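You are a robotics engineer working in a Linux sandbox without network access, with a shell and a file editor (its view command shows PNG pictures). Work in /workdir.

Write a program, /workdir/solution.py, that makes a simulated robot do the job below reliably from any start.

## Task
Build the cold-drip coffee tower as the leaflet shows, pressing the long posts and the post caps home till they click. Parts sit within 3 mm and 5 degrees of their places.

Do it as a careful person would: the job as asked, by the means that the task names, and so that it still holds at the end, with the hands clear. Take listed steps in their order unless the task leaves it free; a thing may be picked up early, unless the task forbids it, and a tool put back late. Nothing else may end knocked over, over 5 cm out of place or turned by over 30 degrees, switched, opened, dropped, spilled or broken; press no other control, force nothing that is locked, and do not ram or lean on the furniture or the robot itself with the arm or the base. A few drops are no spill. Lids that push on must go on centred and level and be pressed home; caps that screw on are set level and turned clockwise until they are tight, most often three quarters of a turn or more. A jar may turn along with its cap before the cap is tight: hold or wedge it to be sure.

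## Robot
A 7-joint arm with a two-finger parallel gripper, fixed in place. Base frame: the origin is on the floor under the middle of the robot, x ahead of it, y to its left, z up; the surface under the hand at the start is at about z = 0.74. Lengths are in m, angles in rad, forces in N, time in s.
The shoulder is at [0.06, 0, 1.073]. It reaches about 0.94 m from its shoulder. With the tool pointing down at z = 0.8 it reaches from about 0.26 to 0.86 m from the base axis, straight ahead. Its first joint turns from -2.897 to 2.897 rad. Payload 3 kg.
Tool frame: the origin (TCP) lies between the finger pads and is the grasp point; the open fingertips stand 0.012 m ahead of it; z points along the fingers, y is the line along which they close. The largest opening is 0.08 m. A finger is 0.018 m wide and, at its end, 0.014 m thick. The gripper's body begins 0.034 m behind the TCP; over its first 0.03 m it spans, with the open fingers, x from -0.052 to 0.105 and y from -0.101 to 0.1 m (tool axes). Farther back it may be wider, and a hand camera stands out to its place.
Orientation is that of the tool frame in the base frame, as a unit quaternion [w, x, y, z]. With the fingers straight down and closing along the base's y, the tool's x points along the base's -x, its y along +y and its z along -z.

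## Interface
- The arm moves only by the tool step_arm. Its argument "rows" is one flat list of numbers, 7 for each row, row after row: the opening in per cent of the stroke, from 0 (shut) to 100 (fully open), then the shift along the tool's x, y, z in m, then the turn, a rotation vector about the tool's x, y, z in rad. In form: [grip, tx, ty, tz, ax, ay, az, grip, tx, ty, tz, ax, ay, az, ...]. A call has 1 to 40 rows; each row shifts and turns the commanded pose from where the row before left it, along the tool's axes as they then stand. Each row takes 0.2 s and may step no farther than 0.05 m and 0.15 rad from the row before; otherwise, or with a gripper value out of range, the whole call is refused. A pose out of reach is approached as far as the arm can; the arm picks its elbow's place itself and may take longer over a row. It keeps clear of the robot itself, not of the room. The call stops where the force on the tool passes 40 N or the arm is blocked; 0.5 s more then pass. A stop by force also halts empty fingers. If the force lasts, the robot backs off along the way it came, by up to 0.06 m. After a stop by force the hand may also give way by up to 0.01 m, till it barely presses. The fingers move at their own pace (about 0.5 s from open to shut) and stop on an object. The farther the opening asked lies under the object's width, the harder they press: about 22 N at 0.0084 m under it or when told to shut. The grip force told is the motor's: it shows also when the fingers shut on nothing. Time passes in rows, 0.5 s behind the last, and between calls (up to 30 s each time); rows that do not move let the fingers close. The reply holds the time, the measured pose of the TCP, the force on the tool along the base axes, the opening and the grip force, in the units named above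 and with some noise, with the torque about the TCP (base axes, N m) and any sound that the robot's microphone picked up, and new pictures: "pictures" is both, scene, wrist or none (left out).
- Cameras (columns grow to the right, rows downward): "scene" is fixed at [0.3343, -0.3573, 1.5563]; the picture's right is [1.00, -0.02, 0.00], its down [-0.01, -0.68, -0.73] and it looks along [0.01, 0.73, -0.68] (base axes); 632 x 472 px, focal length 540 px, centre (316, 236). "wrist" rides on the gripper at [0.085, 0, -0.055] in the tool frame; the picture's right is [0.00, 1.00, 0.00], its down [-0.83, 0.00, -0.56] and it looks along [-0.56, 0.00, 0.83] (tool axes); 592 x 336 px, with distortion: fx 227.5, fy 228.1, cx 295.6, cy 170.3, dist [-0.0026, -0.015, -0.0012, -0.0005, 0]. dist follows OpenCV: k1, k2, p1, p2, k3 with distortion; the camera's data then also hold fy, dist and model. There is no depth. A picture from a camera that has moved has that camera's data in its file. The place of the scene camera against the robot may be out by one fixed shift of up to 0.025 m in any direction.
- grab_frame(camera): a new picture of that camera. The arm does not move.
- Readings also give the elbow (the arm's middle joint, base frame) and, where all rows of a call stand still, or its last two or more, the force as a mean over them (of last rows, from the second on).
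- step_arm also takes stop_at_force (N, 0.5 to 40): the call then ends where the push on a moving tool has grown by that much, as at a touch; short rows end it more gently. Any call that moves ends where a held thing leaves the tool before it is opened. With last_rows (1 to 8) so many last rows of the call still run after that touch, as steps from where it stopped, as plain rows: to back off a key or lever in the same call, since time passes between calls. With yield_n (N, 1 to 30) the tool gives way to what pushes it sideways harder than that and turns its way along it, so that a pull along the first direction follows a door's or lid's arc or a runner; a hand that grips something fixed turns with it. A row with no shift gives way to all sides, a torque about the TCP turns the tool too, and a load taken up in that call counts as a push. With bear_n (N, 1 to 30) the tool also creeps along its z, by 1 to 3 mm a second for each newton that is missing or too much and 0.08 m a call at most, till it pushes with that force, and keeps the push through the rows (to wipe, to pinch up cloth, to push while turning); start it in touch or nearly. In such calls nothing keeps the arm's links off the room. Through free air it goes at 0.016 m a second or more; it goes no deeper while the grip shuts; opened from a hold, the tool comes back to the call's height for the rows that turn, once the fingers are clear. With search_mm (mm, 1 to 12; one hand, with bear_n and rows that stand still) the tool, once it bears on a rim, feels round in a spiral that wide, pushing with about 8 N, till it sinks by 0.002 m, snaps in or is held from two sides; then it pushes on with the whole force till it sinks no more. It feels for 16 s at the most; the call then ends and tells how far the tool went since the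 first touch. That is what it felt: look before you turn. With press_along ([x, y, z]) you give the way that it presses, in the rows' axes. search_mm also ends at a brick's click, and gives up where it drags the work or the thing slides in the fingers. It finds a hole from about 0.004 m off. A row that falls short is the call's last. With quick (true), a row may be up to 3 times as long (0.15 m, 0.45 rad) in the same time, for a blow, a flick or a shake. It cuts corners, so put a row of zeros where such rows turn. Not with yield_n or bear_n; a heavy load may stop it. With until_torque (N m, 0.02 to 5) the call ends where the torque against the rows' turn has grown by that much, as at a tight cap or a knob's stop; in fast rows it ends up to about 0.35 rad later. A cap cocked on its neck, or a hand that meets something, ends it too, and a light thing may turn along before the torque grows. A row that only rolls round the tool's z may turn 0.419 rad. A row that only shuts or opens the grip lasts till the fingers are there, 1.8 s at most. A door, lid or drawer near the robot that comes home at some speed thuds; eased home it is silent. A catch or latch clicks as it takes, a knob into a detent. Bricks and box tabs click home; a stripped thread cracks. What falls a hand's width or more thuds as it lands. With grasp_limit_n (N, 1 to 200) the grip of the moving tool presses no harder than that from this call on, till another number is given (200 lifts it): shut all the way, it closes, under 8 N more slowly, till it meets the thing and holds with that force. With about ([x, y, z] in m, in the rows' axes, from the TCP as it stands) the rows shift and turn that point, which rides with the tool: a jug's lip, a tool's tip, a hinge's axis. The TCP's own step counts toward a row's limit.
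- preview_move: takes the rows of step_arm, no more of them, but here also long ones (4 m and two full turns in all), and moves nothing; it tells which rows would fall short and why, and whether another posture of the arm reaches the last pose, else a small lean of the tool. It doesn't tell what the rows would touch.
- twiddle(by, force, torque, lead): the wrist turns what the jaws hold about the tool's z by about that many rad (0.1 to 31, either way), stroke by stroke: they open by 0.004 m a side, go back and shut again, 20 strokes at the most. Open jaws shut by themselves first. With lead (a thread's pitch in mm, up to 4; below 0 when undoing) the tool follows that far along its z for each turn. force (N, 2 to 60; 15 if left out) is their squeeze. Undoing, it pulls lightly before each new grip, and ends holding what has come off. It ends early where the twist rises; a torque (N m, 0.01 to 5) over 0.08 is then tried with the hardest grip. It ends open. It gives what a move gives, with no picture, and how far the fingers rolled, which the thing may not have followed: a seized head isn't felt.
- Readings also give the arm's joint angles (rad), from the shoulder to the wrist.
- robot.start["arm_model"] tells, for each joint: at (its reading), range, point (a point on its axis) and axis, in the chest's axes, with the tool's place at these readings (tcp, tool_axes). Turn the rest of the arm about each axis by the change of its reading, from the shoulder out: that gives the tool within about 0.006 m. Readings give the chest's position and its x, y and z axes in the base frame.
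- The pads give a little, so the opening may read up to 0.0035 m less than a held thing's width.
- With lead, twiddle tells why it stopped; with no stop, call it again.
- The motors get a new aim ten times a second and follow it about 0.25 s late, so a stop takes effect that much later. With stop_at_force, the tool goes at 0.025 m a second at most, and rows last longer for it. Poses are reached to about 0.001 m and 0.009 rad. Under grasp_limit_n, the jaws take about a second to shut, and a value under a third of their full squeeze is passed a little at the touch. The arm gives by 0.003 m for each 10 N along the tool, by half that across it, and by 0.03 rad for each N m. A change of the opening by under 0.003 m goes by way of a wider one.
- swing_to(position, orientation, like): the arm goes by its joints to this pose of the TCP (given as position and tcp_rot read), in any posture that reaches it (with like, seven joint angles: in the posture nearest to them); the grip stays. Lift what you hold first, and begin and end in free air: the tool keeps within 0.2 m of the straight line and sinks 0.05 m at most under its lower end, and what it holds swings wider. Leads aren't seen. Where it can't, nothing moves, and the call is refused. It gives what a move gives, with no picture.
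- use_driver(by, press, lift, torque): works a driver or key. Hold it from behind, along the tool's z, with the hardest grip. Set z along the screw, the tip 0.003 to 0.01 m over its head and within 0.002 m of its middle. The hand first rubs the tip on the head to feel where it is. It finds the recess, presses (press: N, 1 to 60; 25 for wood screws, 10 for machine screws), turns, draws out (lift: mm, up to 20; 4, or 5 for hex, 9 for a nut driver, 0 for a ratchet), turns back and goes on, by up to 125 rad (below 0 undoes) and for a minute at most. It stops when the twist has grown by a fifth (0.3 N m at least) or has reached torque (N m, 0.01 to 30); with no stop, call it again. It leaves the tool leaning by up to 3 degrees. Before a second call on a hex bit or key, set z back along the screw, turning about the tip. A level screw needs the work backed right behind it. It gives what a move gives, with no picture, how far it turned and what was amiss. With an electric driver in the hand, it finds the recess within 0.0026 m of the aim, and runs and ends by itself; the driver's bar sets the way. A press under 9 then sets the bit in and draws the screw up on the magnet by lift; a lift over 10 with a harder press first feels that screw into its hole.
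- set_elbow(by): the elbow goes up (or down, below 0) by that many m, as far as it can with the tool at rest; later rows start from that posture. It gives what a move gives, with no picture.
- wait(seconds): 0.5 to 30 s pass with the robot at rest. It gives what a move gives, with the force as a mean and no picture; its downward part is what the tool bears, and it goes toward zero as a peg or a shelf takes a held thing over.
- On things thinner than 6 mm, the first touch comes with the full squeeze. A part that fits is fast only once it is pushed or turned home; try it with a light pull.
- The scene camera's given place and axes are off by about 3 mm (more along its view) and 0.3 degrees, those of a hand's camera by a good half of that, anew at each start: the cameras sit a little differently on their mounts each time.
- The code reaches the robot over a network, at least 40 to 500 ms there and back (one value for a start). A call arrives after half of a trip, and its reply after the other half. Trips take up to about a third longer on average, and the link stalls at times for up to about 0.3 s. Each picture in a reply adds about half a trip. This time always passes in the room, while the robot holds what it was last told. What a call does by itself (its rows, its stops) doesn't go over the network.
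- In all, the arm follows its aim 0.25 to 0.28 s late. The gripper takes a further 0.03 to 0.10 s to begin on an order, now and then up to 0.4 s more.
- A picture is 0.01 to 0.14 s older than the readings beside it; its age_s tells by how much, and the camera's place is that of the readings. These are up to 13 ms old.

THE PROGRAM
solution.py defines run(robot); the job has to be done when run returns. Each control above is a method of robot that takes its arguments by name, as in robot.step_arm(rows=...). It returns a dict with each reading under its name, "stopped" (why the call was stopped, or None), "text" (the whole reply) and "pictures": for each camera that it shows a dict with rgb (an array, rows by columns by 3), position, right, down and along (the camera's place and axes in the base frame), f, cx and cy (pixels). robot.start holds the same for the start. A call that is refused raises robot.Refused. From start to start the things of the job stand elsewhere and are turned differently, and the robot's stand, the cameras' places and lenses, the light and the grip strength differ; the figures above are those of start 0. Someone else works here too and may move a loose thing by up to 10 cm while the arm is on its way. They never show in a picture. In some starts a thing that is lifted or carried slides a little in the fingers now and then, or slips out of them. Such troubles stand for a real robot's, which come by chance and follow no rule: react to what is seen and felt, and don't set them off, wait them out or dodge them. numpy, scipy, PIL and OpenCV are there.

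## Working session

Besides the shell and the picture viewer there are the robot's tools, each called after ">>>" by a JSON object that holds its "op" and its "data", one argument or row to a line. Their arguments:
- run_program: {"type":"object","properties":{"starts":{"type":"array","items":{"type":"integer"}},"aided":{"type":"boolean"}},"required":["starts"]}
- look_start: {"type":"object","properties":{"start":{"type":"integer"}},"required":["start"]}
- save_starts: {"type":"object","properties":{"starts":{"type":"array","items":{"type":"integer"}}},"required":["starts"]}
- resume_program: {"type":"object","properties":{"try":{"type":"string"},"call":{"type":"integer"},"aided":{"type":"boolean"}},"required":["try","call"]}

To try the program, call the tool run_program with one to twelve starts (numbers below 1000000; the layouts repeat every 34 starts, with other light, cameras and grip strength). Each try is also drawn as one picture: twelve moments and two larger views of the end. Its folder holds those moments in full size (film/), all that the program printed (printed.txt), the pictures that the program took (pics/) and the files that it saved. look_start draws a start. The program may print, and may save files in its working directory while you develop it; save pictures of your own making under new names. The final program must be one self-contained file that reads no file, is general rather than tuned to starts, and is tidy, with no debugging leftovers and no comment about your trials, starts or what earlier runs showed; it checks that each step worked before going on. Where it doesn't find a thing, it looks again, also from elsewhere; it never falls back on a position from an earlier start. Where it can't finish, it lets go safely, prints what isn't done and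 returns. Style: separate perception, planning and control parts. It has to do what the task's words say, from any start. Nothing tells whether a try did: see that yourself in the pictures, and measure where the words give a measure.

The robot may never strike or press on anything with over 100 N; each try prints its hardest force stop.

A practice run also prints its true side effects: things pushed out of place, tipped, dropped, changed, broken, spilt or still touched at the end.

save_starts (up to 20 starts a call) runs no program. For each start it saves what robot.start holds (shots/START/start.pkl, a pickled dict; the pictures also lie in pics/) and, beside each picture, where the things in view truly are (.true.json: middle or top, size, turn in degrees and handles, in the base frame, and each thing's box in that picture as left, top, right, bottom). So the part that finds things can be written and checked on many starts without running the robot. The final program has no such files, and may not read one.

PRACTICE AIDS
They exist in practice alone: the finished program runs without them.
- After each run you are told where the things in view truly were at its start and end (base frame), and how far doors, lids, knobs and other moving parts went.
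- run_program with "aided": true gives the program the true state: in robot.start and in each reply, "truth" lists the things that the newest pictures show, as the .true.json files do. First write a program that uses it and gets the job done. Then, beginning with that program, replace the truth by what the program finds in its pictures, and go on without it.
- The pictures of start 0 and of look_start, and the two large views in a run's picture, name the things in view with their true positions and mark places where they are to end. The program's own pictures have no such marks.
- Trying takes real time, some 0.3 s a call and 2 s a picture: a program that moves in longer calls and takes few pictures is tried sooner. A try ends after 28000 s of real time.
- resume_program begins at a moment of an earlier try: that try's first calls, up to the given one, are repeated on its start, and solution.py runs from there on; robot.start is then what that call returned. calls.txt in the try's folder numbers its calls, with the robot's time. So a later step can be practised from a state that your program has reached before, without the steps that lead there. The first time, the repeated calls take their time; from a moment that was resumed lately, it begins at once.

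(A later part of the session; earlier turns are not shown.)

```bash
cd /workdir; tail -32 runs/039_start135/log.txt; echo; grep -n -B14 -A14 "STOP" runs/039_start139/log.txt | cut -c1-420 | head -80
```

```text
    settle 0.4/4
    v89 inhand firm [-1.2  1.3  0.1  1.   5.6  0. ] foot [-0.8  1.6  0. ] sup 0.71 n 165 w 55.8
    v89 inhand loose [-1.3  0.7  0.5  1.3 16.   0. ] foot [-0.2  1.8 -0.4] sup 0.73 n 164 w 55.8
    feel 0 mm 8.0 N free F [-0.1 -0.1 -0.2] w 55.8 foot [161.4 808.5  29.9]
    v90 inhand firm [-0.   0.1  0.1  2.   4.4 -0. ] foot [-0.1  0.2 -0.1] sup 0.73 n 166 w 55.8
    v90 inhand loose [-0.4 -0.9  0.9 -1.7 10.8  0. ] foot [ 0.9  0.2 -1.1] sup 0.77 n 167 w 55.8
    v90 locate tower18 [-0.1 -0.3 -3.7] sup 0.63 n 685
    feel -17 mm 3.5 N free F [ 0.2  0.2 -0.9] w 55.8 foot [403.5 489.7 392.4]
    settle 1.0/6 0.3/6
    feel -10 mm 3.5 N free F [0.3 0.3 0.4] w 55.8 foot [402.6 488.8 384. ]
      HEARD  pop net 5 call 456 F [ 0.3 -0.1  0. ] z 406.8
    v91 locate flask lid [-1.3 -0.6 -0. ] sup 0.91 n 136
    v91 locate tower19 [-0.7 -0.3  0.8] sup 0.67 n 585
TAKE valve needle call 458 t 1078 at [704.2 315.6   4. ] lean 0 pitch 0->0 turn 5->3 hold 111 skew 0 cost 4.3 goal [401.7 487.9 296.5] lean 0
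    v92 locate valve needle [-0.4  0.4 -0. ] sup 0.84 n 81
    settle 0.6/4
    v93 slide [-0.  -0.  -0.2]
    v93 inhand firm [-0.9  0.6  0.  -4.3 -7.1  0. ] foot [-0.1  0.  -0. ] sup 0.78 n 81 w 15.3
    v93 inhand loose [ -1.4   1.3  -0.4  29.6 -42.8   0. ] foot [-6.2 -0.9  0.2] sup 0.94 n 82 w 15.3
    feel 0 mm 8.0 N free F [ 0.2 -0.4 -0.3] w 15.3 foot [709.6 318.6  32.9]
    v94 inhand firm [ 0.2  0.4  0.   0.1 -0.  -0. ] foot [-0.4  0.  -0. ] sup 0.89 n 81 w 15.3
    v94 inhand loose [  0.2   0.4  -0.4  32.7 -18.   -0. ] foot [-5.1  0.1 -0. ] sup 0.86 n 76 w 15.3
    v94 locate tower19 [0.5 0.6 7.7] sup 0.83 n 380
    feel -20 mm 3.5 N free F [ 0.1 -1.1  0.2] w 15.3 foot [403.5 488.  403.8]
    settle 0.5/9 0.8/6 0.9/6 0.6/6
      HEARD  snap net 6 call 476 F [0.  0.2 0.9] z 525.6
    feel -109 mm 3.5 N touch F [0.  0.2 0.9] w 15.2 foot [401.9 488.6 402. ]
      HEARD  thud net 6 call 477 F [ 0.  -0.2  0.1] z 525.6
    v95 locate valve needle [ 0. -0.  0.] sup 0.00 n 16
    v95 locate tower20 [ 0.4 -0.2  1.2] sup 0.85 n 364
    feel 0 mm 12.0 N free F [0.2 0.2 0.2] w 24.0 tip [401.7 484.6 576.9]
END cpu 77 s, t 1138, calls 482, tower 20, clicks 6

236-    v80 inhand firm [-0.4  1.  -0.   0.1 -0.1 -0. ] foot [-0.4  1.  -0. ] sup 0.98 n 41 w 18.9
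237-    v80 inhand loose [-0.9  4.4 -2.6  4.7 -0.9 -0. ] foot [-2.2  4.   2.6] sup 0.25 n 51 w 18.9
238-    feel 0 mm 8.0 N free F [ 0.1 -0.1 -0.3] w 18.9 foot [367.7 386.6  29.1]
239-    v81 inhand firm [-0.  -0.2 -0.   0.3  0.   0. ] foot [ 0.1 -0.2  0. ] sup 1.00 n 40 w 18.9
240-    v81 inhand loose [ 0.4  0.1 -0.4  8.8 -1.2 -0. ] foot [-0.5 -0.1  0.4] sup 1.00 n 40 w 18.9
241-    v81 locate tower14 [ 0.4 -0.3 -0.2] sup 0.76 n 661
242-    feel -8 mm 3.5 N free F [1.  0.4 0. ] w 18.9 foot [606.4 437.3 316.5]
243-    settle 1.1/2 0.2/1
244-      HEARD  snap net 3 call 359 F [ 0.7 -0.4 -0.2] z 315.8
245-    feel -18 mm 3.5 N touch F [ 0.7 -0.4 -0.2] w 18.9 foot [606.1 437.3 301.4]
246-    v82 locate post cap [-0.7 -0.1  0. ] sup 0.84 n 31
247-    v82 locate tower15 [ 0.1 -0.   9.3] sup 0.77 n 471
248-TAKE post cap call 362 t 899 at [304.3 338.6   0. ] lean 0 pitch 0->0 turn -4->21 hold 3 skew 0 cost 6.7 goal [530.2 351.6 301.5] lean 0
249-    v83 locate post cap [-0.2  0.3 -0. ] sup 0.98 n 57
250:      STOP call 368 ['position: [0.2999, 0.3428, 0.7523]', 'contact_force: [-0.5, 0.5, -0.1]', 'grip_width: 0.0378', 'gripper_force: 0.1', 'joint angles: [0.892, 0.408, 0.042, 2.611, -0.113, 0.117, 0.173]', "joints allow a turn about the tool's z of: [2.793, -4.538]", 'stops so far: 1, the hardest at 40 N', 'stopped in row 10: the force on the tool passed its limit at 40 N (the readings are from after the stop); 
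251-  TROUBLE ('the arm was stopped (stopped in row 10: the force on the tool passed its limit at 40 N (the readings are from after the stop); the commanded pose is now the measured one)',) call 368
252-    feel 28 mm 12.0 N free F [0.7 0.  0.1] w 37.8 tip [300.2 341.9  27.9]
253-  CHECK views [84, 85, 86] at [299.9 342.8  12.3] missing ['post cap']
254-  take_in 3 views; missing []
255-  ASTRAY post cap views [87, 88, 89, 84, 85] -> post cap [304.1 338.6   0. ] lean 0 to 0
256-TAKE post cap call 381 t 974 at [304.2 338.7   0. ] lean 0 pitch 0->0 turn 56->21 hold 3 skew 0 cost 6.8 goal [530.2 351.6 301.5] lean 0
257-    v90 locate post cap [-0.7  0.1  0. ] sup 1.00 n 59
258-    settle 3.2/8 0.4/6
259-    v91 inhand firm [-1.7 -0.8 -0.  -0.2  1.  -0. ] foot [0.1 1.9 0. ] sup 0.96 n 47 w 18.8
260-    v91 inhand loose [-1.9 -0.3 -0.4  1.   9.4 -0. ] foot [-0.4  2.   0.4] sup 0.96 n 47 w 18.8
261-    feel 0 mm 8.0 N free F [-0.2 -0.1  0. ] w 18.8 foot [301.  338.2  29.5]
262-    v92 inhand firm [ 0.3  0.5  0.   0.2  0.1 -0. ] foot [-0.3 -0.5 -0. ] sup 0.98 n 42 w 18.8
263-    v92 inhand loose [-3.1 -1.7 -3.6  0.7 -0.8 -0. ] foot [0.5 3.4 3.6] sup 0.25 n 53 w 18.8
264-    v92 locate tower15 [ 0.  -0.1  4. ] sup 0.92 n 471
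```

View /workdir/runs/039_start135/film.png

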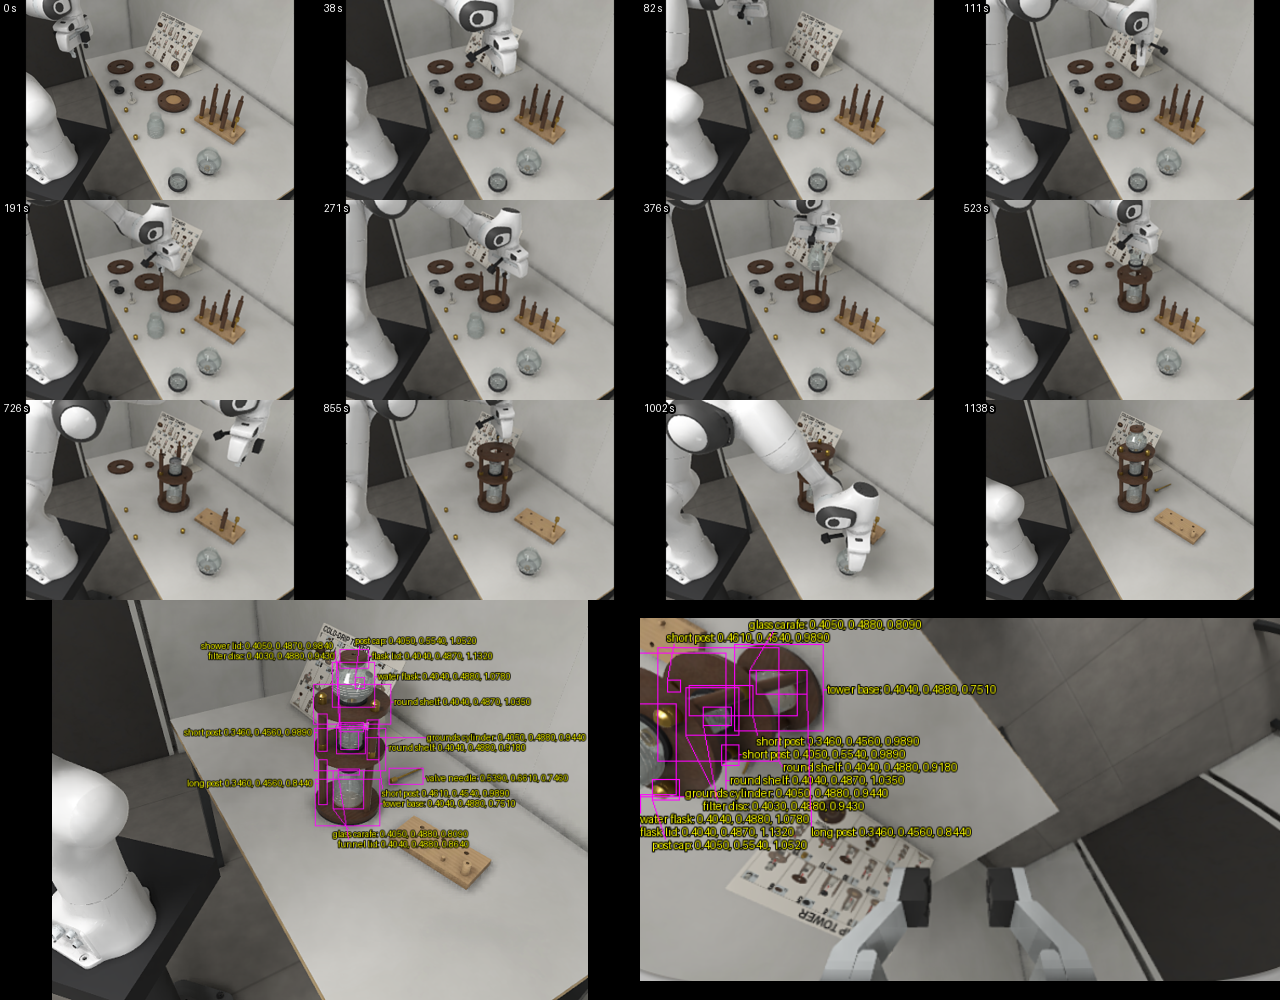

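```bash
cd /workdir; cat src/d_view.py; sed -n 1,200p src/e_find.py
```

```text
# ============================================================== perception

class View:
    """A picture with its camera. A hand camera's view also knows the tool's pose and the fingers in it."""

    def __init__(self, picture, tool=None, opening=None, correction=np.zeros(6)):
        left, _, right = np.linalg.svd(np.array([picture['right'], picture['down'], picture['along']]).T)
        self.given = Pose(picture['position'], left @ right)
        self.camera = self.given.nudged(correction)
        self.tool, self.opening = tool, opening
        self.focal = np.array([picture['f'], picture.get('fy', picture['f'])])
        self.middle = np.array([picture['cx'], picture['cy']])
        self.dist = np.array(picture.get('dist', np.zeros(5)), float)
        self.rgb = np.asarray(picture['rgb'])
        self.usable = np.zeros(self.rgb.shape[:2], np.uint8)
        self.usable[3:-3, 3:-3] = 1
        if tool is not None:
            self.mask_fingers()

    @cached_property
    def light(self):
        return cv2.GaussianBlur((np.float32(self.rgb) / 255) ** 1.7, (0, 0), 0.7)

    @cached_property
    def tint(self):
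        """Each pixel's colour against the white of the table."""
        colours = np.float32(self.rgb[self.usable > 0])
        level = colours.sum(1)
        white = np.median(colours[level >= np.percentile(level, 75)], 0)
        ratio = np.log((cv2.GaussianBlur(np.float32(self.rgb), (0, 0), 0.8) + 1) / (white + 1))
        return (ratio @ np.array([[1 / 3, 1, -0.5], [1 / 3, 0, 1], [1 / 3, -1, -0.5]])).astype(np.float32)

    @cached_property
    def grain(self):
        """The directions of the edges round each pixel."""
        return cv2.GaussianBlur(np.dstack(edge_directions(self.tint[..., 0]) * self.usable), (0, 0), 1.5)

    def mask_fingers(self):
        to_camera = self.camera.inverse() @ self.tool
        pad = [(x, y, z) for x in (-10, 10) for y in (0, 16) for z in (-8, 10.5)]
        shank = [(x, y, z) for x in (-12, 12) for y, z in ((8, -4), (17, -4), (12, -22), (29, -22), (12, -40), (29, -40))]
        for side in (-1, 1):
            for piece in (pad, shank):
                corners = (np.array(piece) * MM + [0, self.opening / 2, 0]) * [1, side, 1]
                hull = cv2.convexHull(self.pixels(to_camera(corners)).round().astype(np.int32))
                cv2.fillConvexPoly(self.usable, hull, 0)

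    def pixels(self, q):
        """Pixels of points given in the camera's axes. Points far outside the field land outside the picture."""
        xy = q[..., :2] / np.maximum(q[..., 2:], 1e-3)
        x, y = xy[..., 0], xy[..., 1]
        r = np.minimum(x * x + y * y, 3.0)
        k1, k2, p1, p2, k3 = self.dist
        gain = 1 + r * (k1 + r * (k2 + r * k3))
        inside = x * x + y * y < 3.0
        bent = np.stack([x * gain + inside * (2 * p1 * x * y + p2 * (r + 2 * x * x)),
                         y * gain + inside * (2 * p2 * x * y + p1 * (r + 2 * y * y))], -1)
        return bent * self.focal + self.middle

    def project(self, points):
        return self.pixels(self.camera.inverse()(points))

    def rays(self, pixels):
        matrix = np.array([[self.focal[0], 0, self.middle[0]], [0, self.focal[1], self.middle[1]], [0, 0, 1]])
        xy = cv2.undistortPoints(np.array(pixels, float).reshape(-1, 1, 2), matrix, self.dist)[:, 0]
        return unit(np.c_[xy, np.ones(len(xy))] @ self.camera.R.T)

    def sees(self, pixels):
        return sample(self.usable, pixels, cv2.INTER_NEAREST) > 0


def edge_directions(light):
    """For each pixel a vector at twice the angle of its edge's normal. At a clear edge its length is nearly 1."""
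    u, v = cv2.Sobel(light, cv2.CV_32F, 1, 0), cv2.Sobel(light, cv2.CV_32F, 0, 1)
    return np.array([u * u - v * v, 2 * u * v]) / (u * u + v * v + 0.03)


def sample(image, pixels, how=cv2.INTER_LINEAR):
    """The image's values at an array of pixels of any shape."""
    flat = np.clip(pixels.reshape(-1, 2), -1e4, 1e4).astype(np.float32)
    count = len(flat)
    grid = np.resize(flat, (count // 1024 + 1, 1024, 2)) if count else np.zeros((1, 1, 2), np.float32)
    values = cv2.remap(image, grid, None, how)
    return values.reshape(-1, *image.shape[2:])[:count].reshape(*pixels.shape[:-1], *image.shape[2:])


@dataclass
class Trace:
    """A shape's expected edge points in one view, and where the picture has an edge near each."""
    points: np.ndarray
    normals: np.ndarray
    pixels: np.ndarray
    found: np.ndarray = None
    strength: np.ndarray = None


def outline(view, lathes, in_camera, screens=(), gap=2.5):
    """The visible edge points of lathes that have the given pose in the camera's axes.

    screens are pairs (lathes, pose in the camera's axes) of other things that may stand in front.
    """
    eye = in_camera.inverse().p
    spacing = gap * max(norm(eye - lathes[0].centre - UP * lathes[0].high / 2), 0.06) / view.focal[0]
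    points, tangents, outward = (np.vstack(c) for c in zip(*(lathe.edges(eye, spacing) for lathe in lathes)))
    keep = view.sees(view.pixels(in_camera(points)))
    for lathe in lathes:
        keep[keep] = ~lathe.hides(points[keep], eye)
    for others, pose in screens:
        there = pose.inverse()
        for lathe in others:
            keep[keep] = ~lathe.hides((there @ in_camera)(points[keep]), there.p)
    points, tangents, outward = points[keep], tangents[keep], outward[keep]
    pixels = view.pixels(in_camera(points))
    along = unit(view.pixels(in_camera(points + 1e-4 * tangents)) - pixels)
    normals = np.c_[along[:, 1], -along[:, 0]]
    flip = ((view.pixels(in_camera(points + 1e-4 * outward)) - pixels) * normals).sum(1) < 0
    normals[flip] *= -1
    keep = view.sees(pixels + 2 * normals) & view.sees(pixels - 2 * normals)
    return Trace(points[keep], normals[keep], pixels[keep])


def match_edges(view, trace, reach):
    """Finds the clearest edge across each point of the trace, within reach pixels."""
    steps = np.arange(-reach - 1.5, reach + 1.51, 0.5)
    along = trace.normals[:, ::-1] * [1, -1]
    spots = trace.pixels[:, None] + steps[:, None] * trace.normals[:, None]
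    profile = sum(sample(view.light, spots + k * along[:, None], cv2.INTER_CUBIC) for k in (-0.8, 0.8)) / 2
    level = 1.2 * (np.maximum(profile.mean(1, keepdims=True), 0) + 0.03) ** 0.7
    slope = np.linalg.norm((profile[:, 4:] - profile[:, :-4]) / level, axis=2)
    slope *= view.sees(spots[:, 4:]) & view.sees(spots[:, :-4])
    middle, offsets = slope[:, 1:-1], steps[3:-3]
    peak = (middle >= slope[:, :-2]) & (middle > slope[:, 2:]) & (slope[:, :-2] > 0) & (slope[:, 2:] > 0)
    best = np.argmax(peak * np.sqrt(middle) * np.exp(-0.5 * (offsets / reach) ** 2), 1)
    rows = np.arange(len(best))
    a, b, c = (slope[rows, best + k] for k in range(3))
    offset = offsets[best] + 0.25 * (a - c) / np.minimum(a - 2 * b + c, -1e-9) * peak[rows, best]
    trace.found = trace.pixels + offset[:, None] * trace.normals
    trace.strength = b * peak[rows, best]


FAINT_EDGE = 0.035


@dataclass
class Fit:
    """The parameters found, and for each edge point: its miss in pixels, how that changes with each, and the edge's strength."""
    x: np.ndarray
    miss: np.ndarray
    slopes: np.ndarray
    strength: np.ndarray

    @property
    def count(self):
        return len(self.miss)

    @property
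    def support(self):
        """The share of the points that lie on an edge."""
        return np.sum((np.abs(self.miss) < 1.0) & (self.strength > FAINT_EDGE)) / max(self.count, 1)

    def witnesses(self, shift):
        """How many more points speak for the fit than against it, of those that this shift would move."""
        moved = np.clip((np.abs(self.slopes[:, :3] @ shift) - 0.15) / 0.4, 0, 1)
        return moved @ (np.exp(-(self.miss ** 2)) * np.clip((self.strength - 0.02) / 0.1, 0, 1) - 0.3)


def fit_edges(sightings, sigma, reaches):
    """Finds the parameters for which modelled edges lie on the pictures' edges.

    A sighting is (view, lathes, placing, screens); placing(x) is the lathes' pose in the camera's axes.
    sigma is the spread expected of each parameter. Near the end one more is fitted: how far out the edges look.
    """
    sigma = np.append(sigma, 0.5)
    x = np.zeros(len(sigma))

    def misses(x):
        return np.concatenate([((view.pixels(placing(x[:-1])(t.points)) - t.found) * t.normals).sum(1) + x[-1]
                               for (view, _, placing, _), t in zip(sightings, traces)])

    for reach in reaches:
        traces = [outline(view, lathes, placing(x[:-1]), screens) for view, lathes, placing, screens in sightings]
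        if sum(len(t.points) for t in traces) < 8:
            return Fit(x[:-1], np.zeros(0), np.zeros((0, len(x))), np.zeros(0))
        for (view, *_), trace in zip(sightings, traces):
            trace.pixels += x[-1] * trace.normals
            match_edges(view, trace, reach)
        strength = np.concatenate([t.strength for t in traces])
        trust = np.clip((strength - FAINT_EDGE) / 0.15, 0, 1)
        miss = misses(x)
        slopes = np.array([(misses(x + 1e-3 * step) - miss) / 1e-3 for step in np.diag(sigma)]).T
        slopes[:, -1] *= reach <= 3
        move = np.zeros(len(x))
        for scale in np.geomspace(reach, max(0.25 * reach, 0.45), 5):
            weight = trust / (1 + ((miss + slopes @ move) / scale) ** 2) ** 2
            normal = slopes.T @ (weight[:, None] * slopes) + np.eye(len(x))
            move = -np.linalg.solve(normal, slopes.T @ (weight * miss) + x / sigma)
        x = x + move * sigma
    return Fit(x[:-1], miss + slopes @ move, slopes / sigma, strength)


def likeness(tints, tint):
    """How well colours agree with a tint, from 0 to 1. Dark and strong colours vary more."""
    chroma = 0.03 + 0.025 * abs(tint[0]) + 0.15 * abs(tint[1])
    spread = np.float32([0.12 + 0.2 * abs(tint[0]), chroma, 0.8 * chroma])
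    return np.exp(((tints - np.float32(tint)) / spread) ** 2 @ np.float32([-0.5] * 3))


class Chart:
    """Several views laid onto level planes over one square of the table, to find the parts standing there."""
    CELL = 2 * MM

    def __init__(self, views, middle, half, ground=TABLE):
        self.views, self.ground = views, ground
        self.size = 4 * int(half / self.CELL / 2)
        self.corner = flat(middle) - (self.size - 1) / 2 * self.CELL * np.array([1, 1, 0])

    def laid(self, height, images):
        """The weighted sum of one image for each view, laid onto the plane at that height, and the sum of the weights.

        images(view, lay) gives that image; lay carries one of the view's own onto the plane.
        """
        steps = (np.arange(self.size // 4) * 4 + 1.5) * self.CELL
        x, y = np.meshgrid(steps, steps)
        points = self.corner + np.dstack([x, y, 0 * x + self.ground + height * MM])
        total, cover = 0, 0
        for view in self.views:
            pixels = view.project(points).clip(-1e4, 1e4).astype(np.float32)
            steep = (unit(view.camera.p - points)[..., 2].clip(0) ** 3).astype(np.float32)
            pixels, steep = (cv2.resize(coarse, (self.size, self.size)) for coarse in (pixels, steep))
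            weight = steep * cv2.erode(cv2.remap(view.usable, pixels, None, cv2.INTER_NEAREST), None)
            total = total + weight * images(view, lambda image: cv2.remap(image, pixels, None, cv2.INTER_LINEAR))
            cover = cover + weight
        return total, cover

    def offsets(self, radius):
        steps = np.arange(-int(radius * MM / self.CELL) - 3, int(radius * MM / self.CELL) + 4) * self.CELL / MM
        return (steps[None] + 1j * steps[:, None]).astype(np.complex64)

    def roundness(self, radius, height):
        """How well the edges on a plane lie along a circle round each cell."""
        edges, cover = self.laid(height, lambda view, lay: edge_directions(lay(view.tint[..., 0])))
        offsets = self.offsets(radius)
        ring = np.exp(-0.5 * ((np.abs(offsets) - radius) / 1.5) ** 2)
        ring /= ring.sum()
        turned = ring * np.exp(2j * np.angle(offsets))
        agreement = cv2.filter2D(edges[0], -1, turned.real.copy()) + cv2.filter2D(edges[1], -1, turned.imag.copy())
        return agreement.clip(0) / (cv2.filter2D(cover, -1, ring) + 0.1)

    def coloured(self, inner, outer, height, tint):
        """How well a ring-shaped area round each cell has that tint."""
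        alike, cover = self.laid(height, lambda view, lay: lay(likeness(view.tint, tint)))
        distance = np.abs(self.offsets(outer))
        area = ((distance >= inner) & (distance <= outer)).astype(np.float32)
        area /= area.sum()
        return cv2.filter2D(alike, -1, area).clip(0) / (cv2.filter2D(cover, -1, area) + 0.05)

    def colour(self, kind):
        return np.prod([self.coloured(inner, outer, height + kind.raised, tint)
                        for inner, outer, height, tint in kind.patches], 0) ** (1 / len(kind.patches))

    def point(self, row, column):
        return self.corner + [column * self.CELL, row * self.CELL, self.ground]

    def table_points(self, parts):
        """Points (x, y, z, distance to the edge) of the table: between the parts, and beside them where it is seen bare."""
        white, cover = self.laid(0, lambda view, lay: lay(np.float32(np.abs(view.tint / [0.35, 0.1, 0.1]).max(2) < 1)))
        cells = np.int32([(point - self.corner)[:2] / self.CELL for part in parts for point in part.pose(part.kind.hull(8))])
        among = cv2.fillConvexPoly(np.zeros(white.shape, np.uint8), cv2.convexHull(cells), 1) > 0
        beside = (ndimage.distance_transform_edt(~among) * self.CELL < 0.13) & (white > 0.7 * cover + 0.05)
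        inset = ndimage.distance_transform_edt(among | beside) * self.CELL
        regions = ndimage.label(inset > 0.02)[0]
        rows, columns = 8 * np.array(np.nonzero((regions == np.bincount(regions[regions > 0]).argmax())[::8, ::8]))
        return np.array([(*self.point(row, column), inset[row, column]) for row, column in zip(rows, columns)])

    def guesses(self, kind, most):
        """The likeliest places of a kind on the table, the best first, each with its share of the usual score."""
        shape = np.mean([self.roundness(radius, height) for radius, height in kind.rings], 0)
        score = shape * self.colour(kind) / kind.usual
        rows, columns = np.nonzero((score == ndimage.maximum_filter(score, 9)) & (score > 0.3))
        best = np.argsort(-score[rows, columns])[:most]
        return [(self.point(rows[i], columns[i]), float(score[rows[i], columns[i]])) for i in best]

    def rack_guesses(self, slots, most):
        """The likeliest poses of a rack in which these slots (kind, u, v) are filled."""
        maps = {kind: np.sqrt(self.colour(kind)) for kind in {kind for kind, _, _ in slots}}
        guesses = []
        for yaw in np.arange(0, 360, 2) * DEG:
            cells = np.round(standing((0, 0, 0), yaw)([(u, v, 0) for _, u, v in slots]) * MM / self.CELL).astype(int)
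            score = sum(np.roll(maps[kind], (-y, -x), (0, 1)) for (kind, _, _), (x, y, _) in zip(slots, cells))
            guesses.append((score.max(), standing(self.point(*np.unravel_index(score.argmax(), score.shape)), yaw)))
        scores = np.array([score for score, _ in guesses])
        best = np.argsort(-scores * (scores == ndimage.maximum_filter1d(scores, 9, mode='wrap')))[:most]
        return [guesses[i][1] for i in best]


def best_views(views, part, most):
    """The views that show a part whole and from nearest."""
    rim = [part.kind.radius * heading(angle) + z * UP for angle in range(6) for z in (0, part.kind.height)]
    merits = [view.sees(view.project(part.pose(rim))).mean() ** 2 / norm(view.camera.p - part.pose.p) for view in views]
    return [views[i] for i in np.argsort(merits)[::-1][:most] if merits[i] > 0]


def with_sockets(views, part):
    """A base or shelf, turned about its axis to where its three sockets break the wood's colour."""
    angles = np.arange(120) * 3 * DEG
    circle = part.pose(part.kind.height * UP + norm(SOCKETS[0]) * MM * np.array([heading(a) for a in angles]))
    total = np.zeros(len(angles))
    for view in views:
        pixels = view.project(circle)
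        tints = sample(view.tint, pixels)
        odd = np.linalg.norm(tints - np.median(tints, 0), axis=1).clip(0, 0.6) * view.sees(pixels)
        total += ndimage.gaussian_filter1d(odd, 1, mode='wrap') - ndimage.gaussian_filter1d(odd, 4, mode='wrap')
    return Part(part.kind, part.pose @ standing((0, 0, 0), angles[np.argmax(total.reshape(3, -1).sum(0))]))


def screens_for(view, part, others):
    """The other parts that may hide some of this one, each with its pose in the camera's axes."""
    to_camera = view.camera.inverse()
    middles = [other.middle - view.camera.p for other in [part, *others]]
    widths = [np.arctan2(np.hypot(other.kind.radius, other.kind.height / 2), 0.8 * norm(middle))
              for other, middle in zip([part, *others], middles)]
    return [(other.kind.lathes, to_camera @ other.pose) for other, middle, width in zip(others, middles[1:], widths[1:])
            if other is not part and unit(middle) @ unit(middles[0]) > np.cos(width + widths[0])]


def locate(views, parts, others=(), spread=4 * MM, swivel=0.0, reaches=(6, 4, 3, 2, 1.5)):
    """Shifts and turns the parts together, level, until they match the views. Returns that motion and the fit."""
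    pivot = standing(np.mean([part.pose.p for part in parts], 0))

    def motion(x):
        return pivot.nudged([x[0], x[1], 0, 0, 0, x[2]]) @ pivot.inverse()

    def placing(view, part):
        return lambda x: view.camera.inverse() @ motion(x) @ part.pose

    sightings = [(view, part.kind.lathes, placing(view, part), screens_for(view, part, [*parts, *others]))
                 for view in views for part in parts]
    fit = fit_edges(sightings, [spread, spread, swivel + 1e-6], reaches)
    return motion(fit.x), fit


def locate_freely(views, part, others, spread, tilt, reaches):
    """Shifts and tilts a part every way until it matches the views. Returns it in its new pose, and the fit."""
    half = Pose(UP * part.kind.height / 2)

    def pose(x):
        return (part.pose @ half).nudged(x) @ half.inverse()

    def placing(view):
        return lambda x: view.camera.inverse() @ pose(x)

    fit = fit_edges([(view, part.kind.lathes, placing(view), screens_for(view, part, others)) for view in views],
                    [spread] * 3 + [tilt, tilt, 0.05 if part.kind is SHELF else 1e-6], reaches)
    return Part(part.kind, pose(fit.x)), fit


def overlaps(part, others):
    return any(norm(flat(part.pose.p - other.pose.p)) < part.kind.radius + other.kind.radius - 6 * MM for other in others)


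def identify(chart, wanted, known):
    """As many of the wanted kinds as can be found standing on the table, apart from the parts already known."""
    candidates = []
    for kind in dict.fromkeys(wanted):
        for point, score in chart.guesses(kind, wanted.count(kind) + 8):
            part = Part(kind, standing(point))
            views = best_views(chart.views, part, 4)
            if views and not overlaps(part, known):
                turns = kind in (BASE, SHELF)
                part = with_sockets(views, part) if turns else part
                motion, fit = locate(views, [part], known, swivel=0.05 * turns, reaches=(3, 2, 1.5))
                if fit.support > 0.55:
                    candidates.append((fit.support + 0.3 * min(score, 1), Part(kind, motion @ part.pose)))
    found = []
    for merit, part in sorted(candidates, key=lambda candidate: -candidate[0]):
        taken = sum(other.kind is part.kind for other in found)
        if merit > 0.85 and taken < wanted.count(part.kind) and not overlaps(part, found):
            found.append(part)
    return found


def identify_rack(chart, slots, known):
    """The pose of the rack with these slots filled, or None."""
    best, support = None, 0.6
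    for rack in chart.rack_guesses(slots, 3):
        parts = racked(rack, slots)
        views = best_views(chart.views, parts[len(parts) // 2], 4)
        if views and not any(overlaps(part, known) for part in parts):
            motion, fit = locate(views, parts, known, swivel=0.04, reaches=(4, 3, 2, 1.5))
            if fit.support > support:
                best, support = motion @ rack, fit.support
    return best


def squared_up(kind, grasp):
    """A round part's pose in the tool's axes once the fingers have closed on it: midway between them, and along them."""
    if kind is SHELF:
        return grasp
```

```bash
cd /workdir; sed -n 200,580p src/e_find.py
```

```text
        return grasp
    held_at = grasp(UP * grasp.inverse().p[2])
    turn = swing_between(grasp.axis, unit(grasp.axis * [1, 0, 1]))
    return Pose(held_at * [1, 0, 1] + turn @ (grasp.p - held_at), turn @ grasp.R)


FIRM_GRASP = [1 * MM, 1 * MM, 0.2 * MM, 0.006, 0.006]
LOOSE_GRASP = [3 * MM, 3 * MM, 5 * MM, 0.04, 0.04]


def fit_in_hand(view, kind, grasp, spread, reaches):
    tool = view.camera.inverse() @ view.tool
    axes = Pose(R=grasp.R)

    def moved(x):
        return axes.nudged(x) @ axes.inverse() @ grasp

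    fit = fit_edges([(view, kind.lathes, lambda x: tool @ moved(x), ())],
                    [*spread, 0.02 if kind is SHELF else 1e-6], reaches)
    return moved(fit.x), fit


def slide_in_hand(view, kind, grasp):
    """The shift, in the tool's axes, by which the view shows a held part to have slid down in the fingers."""
    down = unit(view.tool.R.T @ -UP * [1, 0, 1])
    held_at = UP * grasp.inverse().p[2]

    def tried(slide, spread):
        pose, fit = fit_in_hand(view, kind, grasp.shifted(slide * down), spread, (7, 5, 3, 2, 1.5))
        slide = (pose(held_at) - grasp(held_at)) @ down
        return fit.witnesses(grasp.R.T @ down * MM) - 0.1 * abs(slide) / MM, slide

    merit, slide = max(tried(slide * MM, [1 * MM, 1 * MM, 1.5 * MM, 0.015, 0.015]) for slide in range(0, 30, 3))
    return slide * down * (merit > 2.2 + 1.05 * tried(0.0, FIRM_GRASP)[0])


def locate_in_hand(view, kind, grasp):
    """Where a held part is in the tool's axes, starting from the grasp last known."""
    grasp = grasp.shifted(slide_in_hand(view, kind, grasp))
    firm, firm_fit = fit_in_hand(view, kind, grasp, FIRM_GRASP, (6, 4, 3, 2, 1.5))
    loose, loose_fit = fit_in_hand(view, kind, grasp, LOOSE_GRASP, (20, 14, 10, 7, 5, 3, 2, 1.5))
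    return loose if loose_fit.support > firm_fit.support + 0.1 else firm


def calibrate(views, base):
    """Finds how the hand camera really sits, from views of the base from all sides. Returns that and the base's pose."""
    def pose(x):
        return base.pose.nudged([x[0], x[1], 0, 0, 0, x[2]])

    def placing(view):
        return lambda x: view.given.nudged(x[3:]).inverse() @ pose(x)

    fit = fit_edges([(view, BASE.lathes, placing(view), ()) for view in views],
                    [4 * MM, 4 * MM, 0.05] + [3 * MM] * 3 + [0.005] * 3, (6, 4, 3, 2, 1.5, 1.5))
    return fit.x[3:], pose(fit.x), fit


def standing_points(first, second):
    """Points of the room, from corners that two nearby views have in common."""
    before, after = (view.rgb.mean(2).astype(np.uint8) for view in (first, second))
    corners = cv2.goodFeaturesToTrack(before, 800, 0.02, 4, mask=cv2.erode(first.usable, np.ones((13, 13))))
    if corners is None:
        return np.zeros((0, 3))
    rays = first.rays(corners)
    guess = second.project(first.camera.p + 0.3 * rays).astype(np.float32)[:, None]
    tracking = dict(winSize=(13, 13), maxLevel=2, flags=cv2.OPTFLOW_USE_INITIAL_FLOW)
    there, tracked, _ = cv2.calcOpticalFlowPyrLK(before, after, corners, guess.copy(), **tracking)
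    back = cv2.calcOpticalFlowPyrLK(after, before, there, there - (guess - corners), **tracking)[0]
    others = second.rays(there)
    normal = np.cross(rays, others)
    depth = (np.cross(second.camera.p - first.camera.p, others) * normal).sum(1) / ((normal ** 2).sum(1) + 1e-12)
    points = first.camera.p + depth[:, None] * rays
    sound = (tracked[:, 0] > 0) & second.sees(there[:, 0]) & (np.linalg.norm(back - corners, axis=2)[:, 0] < 0.5)
    return points[sound & (depth > 0.05) & (np.linalg.norm(second.project(points) - there[:, 0], axis=1) < 0.7)]


def clutter_in(pairs, parts):
    """Whatever else stands up from the table, such as the leaflet, as thin columns (x, y, top, radius)."""
    points = np.vstack([standing_points(*pair) for pair in pairs])
    keep = (points[:, 2] > TABLE + 0.02) & (points[:, 2] < TABLE + 0.3)
    for part in parts:
        keep &= np.hypot(*(points - part.pose.p)[:, :2].T) > part.kind.radius + 0.025
    points = points[keep]
    points = points[(np.linalg.norm(points[:, None] - points, axis=2) < 0.03).sum(1) > 4]
    points = points[np.argsort(-points[:, 2])]
    points = points[np.unique(np.round(points[:, :2] / 0.02), axis=0, return_index=True)[1]]
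    return np.c_[points, np.full(len(points), 0.012)]


def evidence(view, kind, known):
    """For each pixel, from -1 to 1: whether it shows a part of this kind that is not yet known.

    That goes by colour. A wooden part on the flat top of a wooden disc is told by its shading, and so is the filter,
    which is as grey as a shadow.
    """
    def covered(solids):
        mask = np.zeros(view.usable.shape, np.uint8)
        for points in map(view.camera.inverse(), solids):
            if points[:, 2].min() > 0.01:
                cv2.fillConvexPoly(mask, cv2.convexHull(view.pixels(points).clip(-1e4, 1e4).astype(np.int32)), 1)
        return mask

    def ring(part, radius, centre=(0, 0, 0)):
        return part.pose([(centre + radius * heading(angle)) * MM + part.kind.height * UP for angle in np.arange(24) * 15 * DEG])

    def hulls(parts):
        return cv2.dilate(covered(part.pose(part.kind.hull(12)) for part in parts), None, iterations=3) > 0

    alike = cv2.dilate(np.max([likeness(view.tint, tint) for tint in kind.tints], 0), None, iterations=1 + (kind is NEEDLE))
    signs = np.clip(3 * alike - 1, -1, 1)
    same = [part for part in known if part.kind.tints & kind.tints]
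    discs = [part for part in same if part.kind in (BASE, SHELF)]
    shown = np.where(hulls(same), 0, np.where(hulls(known), signs.clip(0), signs))
    slopes = np.hypot(*np.gradient(cv2.GaussianBlur(view.tint[..., 0], (0, 0), 1.0)))
    shaded = np.minimum(signs, np.clip(cv2.GaussianBlur(slopes, (0, 0), 1.5) / 0.02 - 1, -0.3, 1))
    for disc in discs:
        inner = disc.kind.rings[1][0]
        rims = covered([ring(disc, inner + 6), *(ring(disc, 10, socket) for socket in SOCKETS)])
        hidden = hulls(part for part in same if part is not disc and part.pose(UP * part.kind.height)[2] > disc.middle[2] + 0.01)
        shown = np.where((cv2.erode(covered([ring(disc, 80)]) & ~rims, None, iterations=2) > 0) & ~hidden, shaded, shown)
        shown = np.where((covered([ring(disc, inner - 10)]) > 0) & ~hidden, signs.clip(-0.3), shown)
    if kind is FILTER:
        shown = np.minimum(shown, np.clip(cv2.GaussianBlur(slopes, (0, 0), 2.0) / 0.015 - 1, -1, 1)) * (shown != 0)
    return (shown * view.usable).astype(np.float32)


def directions(spacing):
    """Unit vectors all round, about that many rad apart, among them the level and the upright ones."""
    leans = np.linspace(0, np.pi, 2 * int(np.ceil(np.pi / 2 / spacing)) + 1)
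    return np.array([np.sin(lean) * heading(angle) + np.cos(lean) * UP for lean in leans
                     for angle in np.linspace(0, 2 * np.pi, int(2 * np.pi * np.sin(lean) / spacing) + 1, endpoint=False)])


class Cloud:
    """How far each cell of a box over the table has the colour of a kind of part from all sides."""

    def __init__(self, kind, middle, half, ceiling):
        self.kind, self.cell = kind, max(4 * MM, half / 100)
        self.corner = flat(middle) + [-half, -half, TABLE + self.cell / 2]
        self.size = np.array([2 * half, 2 * half, ceiling - TABLE]) // self.cell
        self.cells = self.corner + self.cell * np.moveaxis(np.indices(self.size.astype(int), dtype=np.float32), 0, -1)
        self.values = None
        half_axis = UP * kind.height / 2
        self.hull, body = kind.hull(8) - half_axis, kind.hull(6) - half_axis
        self.body = body[np.hypot(*body.T[:2]) > kind.radius / 2] * [0.7, 0.7, 0.85]
        if kind.height > 2.2 * kind.radius:
            self.body = np.vstack([self.body, np.linspace(-0.9, 0.9, 12)[:, None] * half_axis])

    def seen_in(self, views, known):
        total, count = 0, 0
        for view in views:
            pixels = view.project(self.cells)
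            total, count = total + sample(evidence(view, self.kind, known), pixels), count + view.sees(pixels)
        return total / (count + 1)

    def fill(self, now, before):
        """Takes in views and the parts known in them. What had that colour before, or is out of reach, does not count."""
        self.values = self.seen_in(*now) - np.maximum(self.seen_in(*before), 0)
        distance = np.linalg.norm((self.cells - SHOULDER)[..., :2], axis=-1)
        self.values[(distance < 0.2) | (distance > 1.0)] = -1

    def filling(self, centres, axis):
        """How well the part, along that axis, would fill the cloud at each centre. Resting on the table counts for it."""
        turned = pointing((0, 0, 0), axis)
        index = np.clip((centres[:, None] + turned(self.body) - self.corner) / self.cell + 0.5, 0, self.size - 1)
        scores = self.values[tuple(np.moveaxis(index.astype(int), -1, 0))].mean(1)
        gap = centres[:, 2] + turned(self.hull)[:, 2].min() - TABLE
        return np.where(gap > -self.cell, scores - 0.1 * np.tanh(gap / 0.02), -1)

    def guesses(self):
        """Triples (score, centre, axis) of how the part may lie, the best first."""
        kind, guesses = self.kind, []
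        smooth = ndimage.uniform_filter(self.values.clip(0), 2 * int(0.6 * kind.radius / self.cell) + 1, mode='nearest')
        axes = directions(min(0.012 / max(kind.radius, kind.height / 2), 0.5))
        places = max(3, 900 // len(axes))
        centres = self.cells.reshape(-1, 3)[np.argsort(-smooth.ravel())[:1500 * places]]
        for axis in axes:
            scores = self.filling(centres, axis)
            for _ in range(places):
                best = scores.argmax()
                if scores[best] > 0.05 and (kind is not SHELF or axis[2] > 0):
                    guesses.append((scores[best], centres[best], axis))
                scores[np.linalg.norm(centres - centres[best], axis=1) < 0.03] = -1
        return sorted(guesses, key=lambda guess: -guess[0])


def along_edges(views, part, shifts):
    """How well the part's outline would run along the pictures' edges after each of the shifts."""
    total, count = 0, 20
    for view in best_views(views, part, 3):
        trace = outline(view, part.kind.lathes, view.camera.inverse() @ part.pose, gap=4)
        x, y = trace.normals.T
        grain = sample(view.grain, view.project(part.pose(trace.points) + shifts[:, None]))
        total, count = total + (grain * np.c_[x * x - y * y, 2 * x * y]).sum((1, 2)), count + len(x)
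    return total / count


def stray_guesses(views, cloud):
    """Poses of any lean in which a part would fill the cloud: the best by their edges, and the best by colour alone."""
    def pose(centre, axis):
        return pointing(centre - axis * kind.height / 2, axis)

    def best(guesses, most):
        chosen = []
        for _, centre, axis in sorted(guesses, key=lambda guess: -guess[0]):
            if len(chosen) < most and sum(norm(centre - other) < 0.03 for other, _ in chosen) < most // 2:
                chosen.append((centre, axis))
        return [pose(*guess) for guess in chosen]

    kind, rough, sharp = cloud.kind, cloud.guesses(), []
    shifts = np.array(list(product(range(-3, 4), repeat=3)))
    shifts = shifts[np.linalg.norm(shifts, axis=1) < 3.6] * min(kind.radius / 4, 4 * MM)
    for _, centre, axis in rough[:600]:
        scores = along_edges(views, Part(kind, pose(centre, axis)), shifts) + 0.3 * cloud.filling(centre + shifts, axis)
        sharp.append((scores.max(), centre + shifts[scores.argmax()], axis))
    return best(sharp, 40) + best(rough, 24)


def head_shows(views, needle):
    """How well the views show brass all over the needle's head, which its edges alone hardly tell from its tip."""
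    head = needle.pose([(5 * heading(angle) + z * UP) * MM for angle in range(6) for z in (112, 117, 122)])
    tints = np.vstack([np.zeros((1, 3)), *(sample(view.tint, view.project(head)) for view in views)])
    return np.clip(tints[:, 2] / BRASS[2], 0, 1).mean()


def levelled(part):
    """The part set exactly upright, and on the table, where it is as good as so."""
    if part.pose.lean > max(2 * DEG, 3 * MM / max(part.kind.radius, part.kind.height)):
        return part
    pose = standing(part.pose.p, part.pose.yaw)
    return Part(part.kind, at_height(pose, TABLE) if part.kind.stands and pose.p[2] < TABLE + 3 * MM else pose)


def plausible(part, known):
    """Whether a part found is neither sunk in the table nor a known thing that looks like it."""
    alike = [other.middle for other in known if other.kind is part.kind]
    if part.kind is CAP:
        alike += [other.pose(height * MM * UP) for other in known for height in other.kind.brass]
    return part.lowest > TABLE - 8 * MM and all(norm(point - part.middle) > 0.012 for point in alike)


def find_astray(views, kind, known, guesses):
    """The part of that kind that the views show near one of the guessed poses, or None."""
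    def refined(part, most, *limits):
        seen = best_views(views, part, most)
        part, fit = locate_freely(seen, with_sockets(seen, part) if kind is SHELF else part, known, *limits)
        support = fit.support * fit.count / (fit.count + 8) * plausible(part, known)
        return support + (head_shows(seen, part) if kind is NEEDLE else 0.06 * part.upright), support, part

    rough = sorted((refined(Part(kind, pose), 3, 8 * MM, 0.15, (10, 6, 3, 2)) for pose in guesses), key=lambda fit: -fit[0])
    fine = [refined(part, 6, 3 * MM, 0.06, (5, 3, 2, 1.5, 1.5)) for _, _, part in rough[:6]]
    _, support, part = max(fine, key=lambda fit: fit[0], default=(0, 0, None))
    return levelled(part) if support > 0.55 else None


def poses_near(part):
    """Poses that are easily mistaken for that of a part: a little to each side, end for end, and for a cap any way up."""
    poses = [part.pose.shifted(shift * 3.5 * MM) for shift in np.vstack([0 * UP, np.eye(3), -np.eye(3)])]
    if part.kind is CAP:
        return poses + [pointing(part.middle - CAP.height / 2 * axis, axis) for axis in directions(0.8)]
    reverse = part.pose.nudged([0, 0, part.kind.height, np.pi, 0, 0])
    return poses + [reverse.shifted(shift * MM * reverse.axis) for shift in (-12, 0, 12) if part.kind is not SHELF]


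class Bench:
    """What is known to be on the table: the loose parts, the tower from its base up, and other things."""

    def __init__(self):
        self.loose, self.tower = [], []
        self.rack, self.slots = None, list(RACK_SLOTS)
        self.clutter = np.zeros((0, 4))
        self.spots = np.zeros((0, 4))   # points of the table, each with its distance to the edge
        self.before = ([], [])          # views of the table as it was at first, and the parts as they stood in them
        self.shunned = []               # poses of the tool at which something went wrong
        self.staged = []                # where the hand has put parts that were badly placed
        self.doubted = []               # parts that have to be found afresh, as they were last known

    @property
    def parts(self):
        return self.tower + self.loose

    def missing(self):
        return [kind for kind in KINDS for _ in range(kind.count - sum(part.kind is kind for part in self.parts))]

    def is_staged(self, part):
        return any(norm(flat(part.middle - point)) < 0.04 for point in self.staged)

    def add(self, part):
        self.loose.append(part)
        if part.slot and part.slot not in self.slots:
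            self.slots.append(part.slot)

    def remove(self, part):
        self.loose.remove(part)
        self.slots = [slot for slot in self.slots if slot != part.slot]

    def move_tower(self, motion):
        for part in self.tower:
            part.pose = motion @ part.pose

    def take_in(self, chart):
        """Adds the missing parts that stand in the chart, in the rack or on the table. Returns those on the table."""
        if len(self.slots) > 1 and not any(part.slot for part in self.loose):
            rack = identify_rack(chart, self.slots, self.parts)
            if rack:
                self.rack, self.loose = rack, self.loose + racked(rack, self.slots)
        found = identify(chart, [kind for kind in self.missing() if not kind.raised], self.parts)
        self.loose += found
        return found

    def homes(self, kind):
        """Parts of this kind as they would stand in the empty slots of the rack."""
        empty = [slot for slot in RACK_SLOTS if slot[0] is kind and all(part.slot != slot for part in self.loose)]
        return racked(self.rack, empty) if self.rack else []

    def open_seats(self, kind):
        return [seat for step in steps_left(self.tower)[:1] if step.kind is kind for seat in seats(step, self.tower)]

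    def stray(self, views, kind, middle, half):
        """A missing part of this kind that the views show in any pose, or None."""
        ceiling = max(part.middle[2] for part in self.tower) + 0.12
        guesses = self.open_seats(kind) + [part.pose for part in self.homes(kind) + self.doubted if part.kind is kind]
        cloud = Cloud(kind, middle, half, ceiling)
        cloud.fill((views, self.parts), self.before)
        return find_astray(views, kind, self.parts, guesses + stray_guesses(views, cloud))

    def take_back(self, part):
        """Adds a part that was astray: to the tower or the rack if it has fallen into a place there."""
        if any(sits_at(part, seat) for seat in self.open_seats(part.kind)):
            self.tower.append(part)
        else:
            self.add(next((home for home in self.homes(part.kind) if sits_at(part, home.pose)), part))

    def check(self, views, place):
        """Forgets the parts near a place that are gone, and those that lie there or stand right at it, to be found afresh.

        Of the tower, only the uncovered parts count.
        """
        uncovered = [part for part in self.tower[1:] if not any(
            other.pose.p[2] > part.pose.p[2] + 5 * MM and norm(flat(other.pose.p - part.pose.p)) < other.kind.radius
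            for other in self.tower)]
        self.doubted = [part for part in self.loose
                        if not part.slot and norm(flat(part.middle - place)) < (0.04 if part.upright else 0.12)]
        self.loose = [part for part in self.loose if part not in self.doubted]
        for part in self.loose + uncovered:
            if norm(flat(part.middle - place)) < 0.2:
                motion, fit = locate(best_views(views, part, 4), [part], self.parts + self.doubted,
                                     swivel=0.03 * (part.kind is SHELF))
                if part in uncovered:
                    if fit.count > 40 and fit.support < 0.35:
                        self.tower.remove(part)
                elif fit.support > 0.5:
                    part.pose = motion @ part.pose
                elif fit.count > 20:
                    self.loose.remove(part)

    def follow_tower(self, views):
        """Finds the tower again, wherever it has been pushed, by its topmost disc. Tells whether it did."""
        disc = [part for part in self.tower if part.kind in (BASE, SHELF)][-1]
        motions = [Pose()]
        for point, _ in Chart(views, disc.pose.p, 0.25, disc.pose.p[2]).guesses(disc.kind, 2):
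            yaw = with_sockets(views, Part(disc.kind, standing(point))).pose.yaw
            motions += [standing(point, yaw + turn * DEG) @ disc.pose.inverse() for turn in (0, 120, 240)]
        best, support = None, 0.45
        for motion in motions:
            parts = [Part(part.kind, motion @ part.pose) for part in self.tower]
            further, fit = locate(best_views(views, parts[0], 3), parts, swivel=0.04)
            if fit.support > support:
                best, support = further @ motion, fit.support + 0.02
        if best:
            self.move_tower(best)
        return best is not None
```

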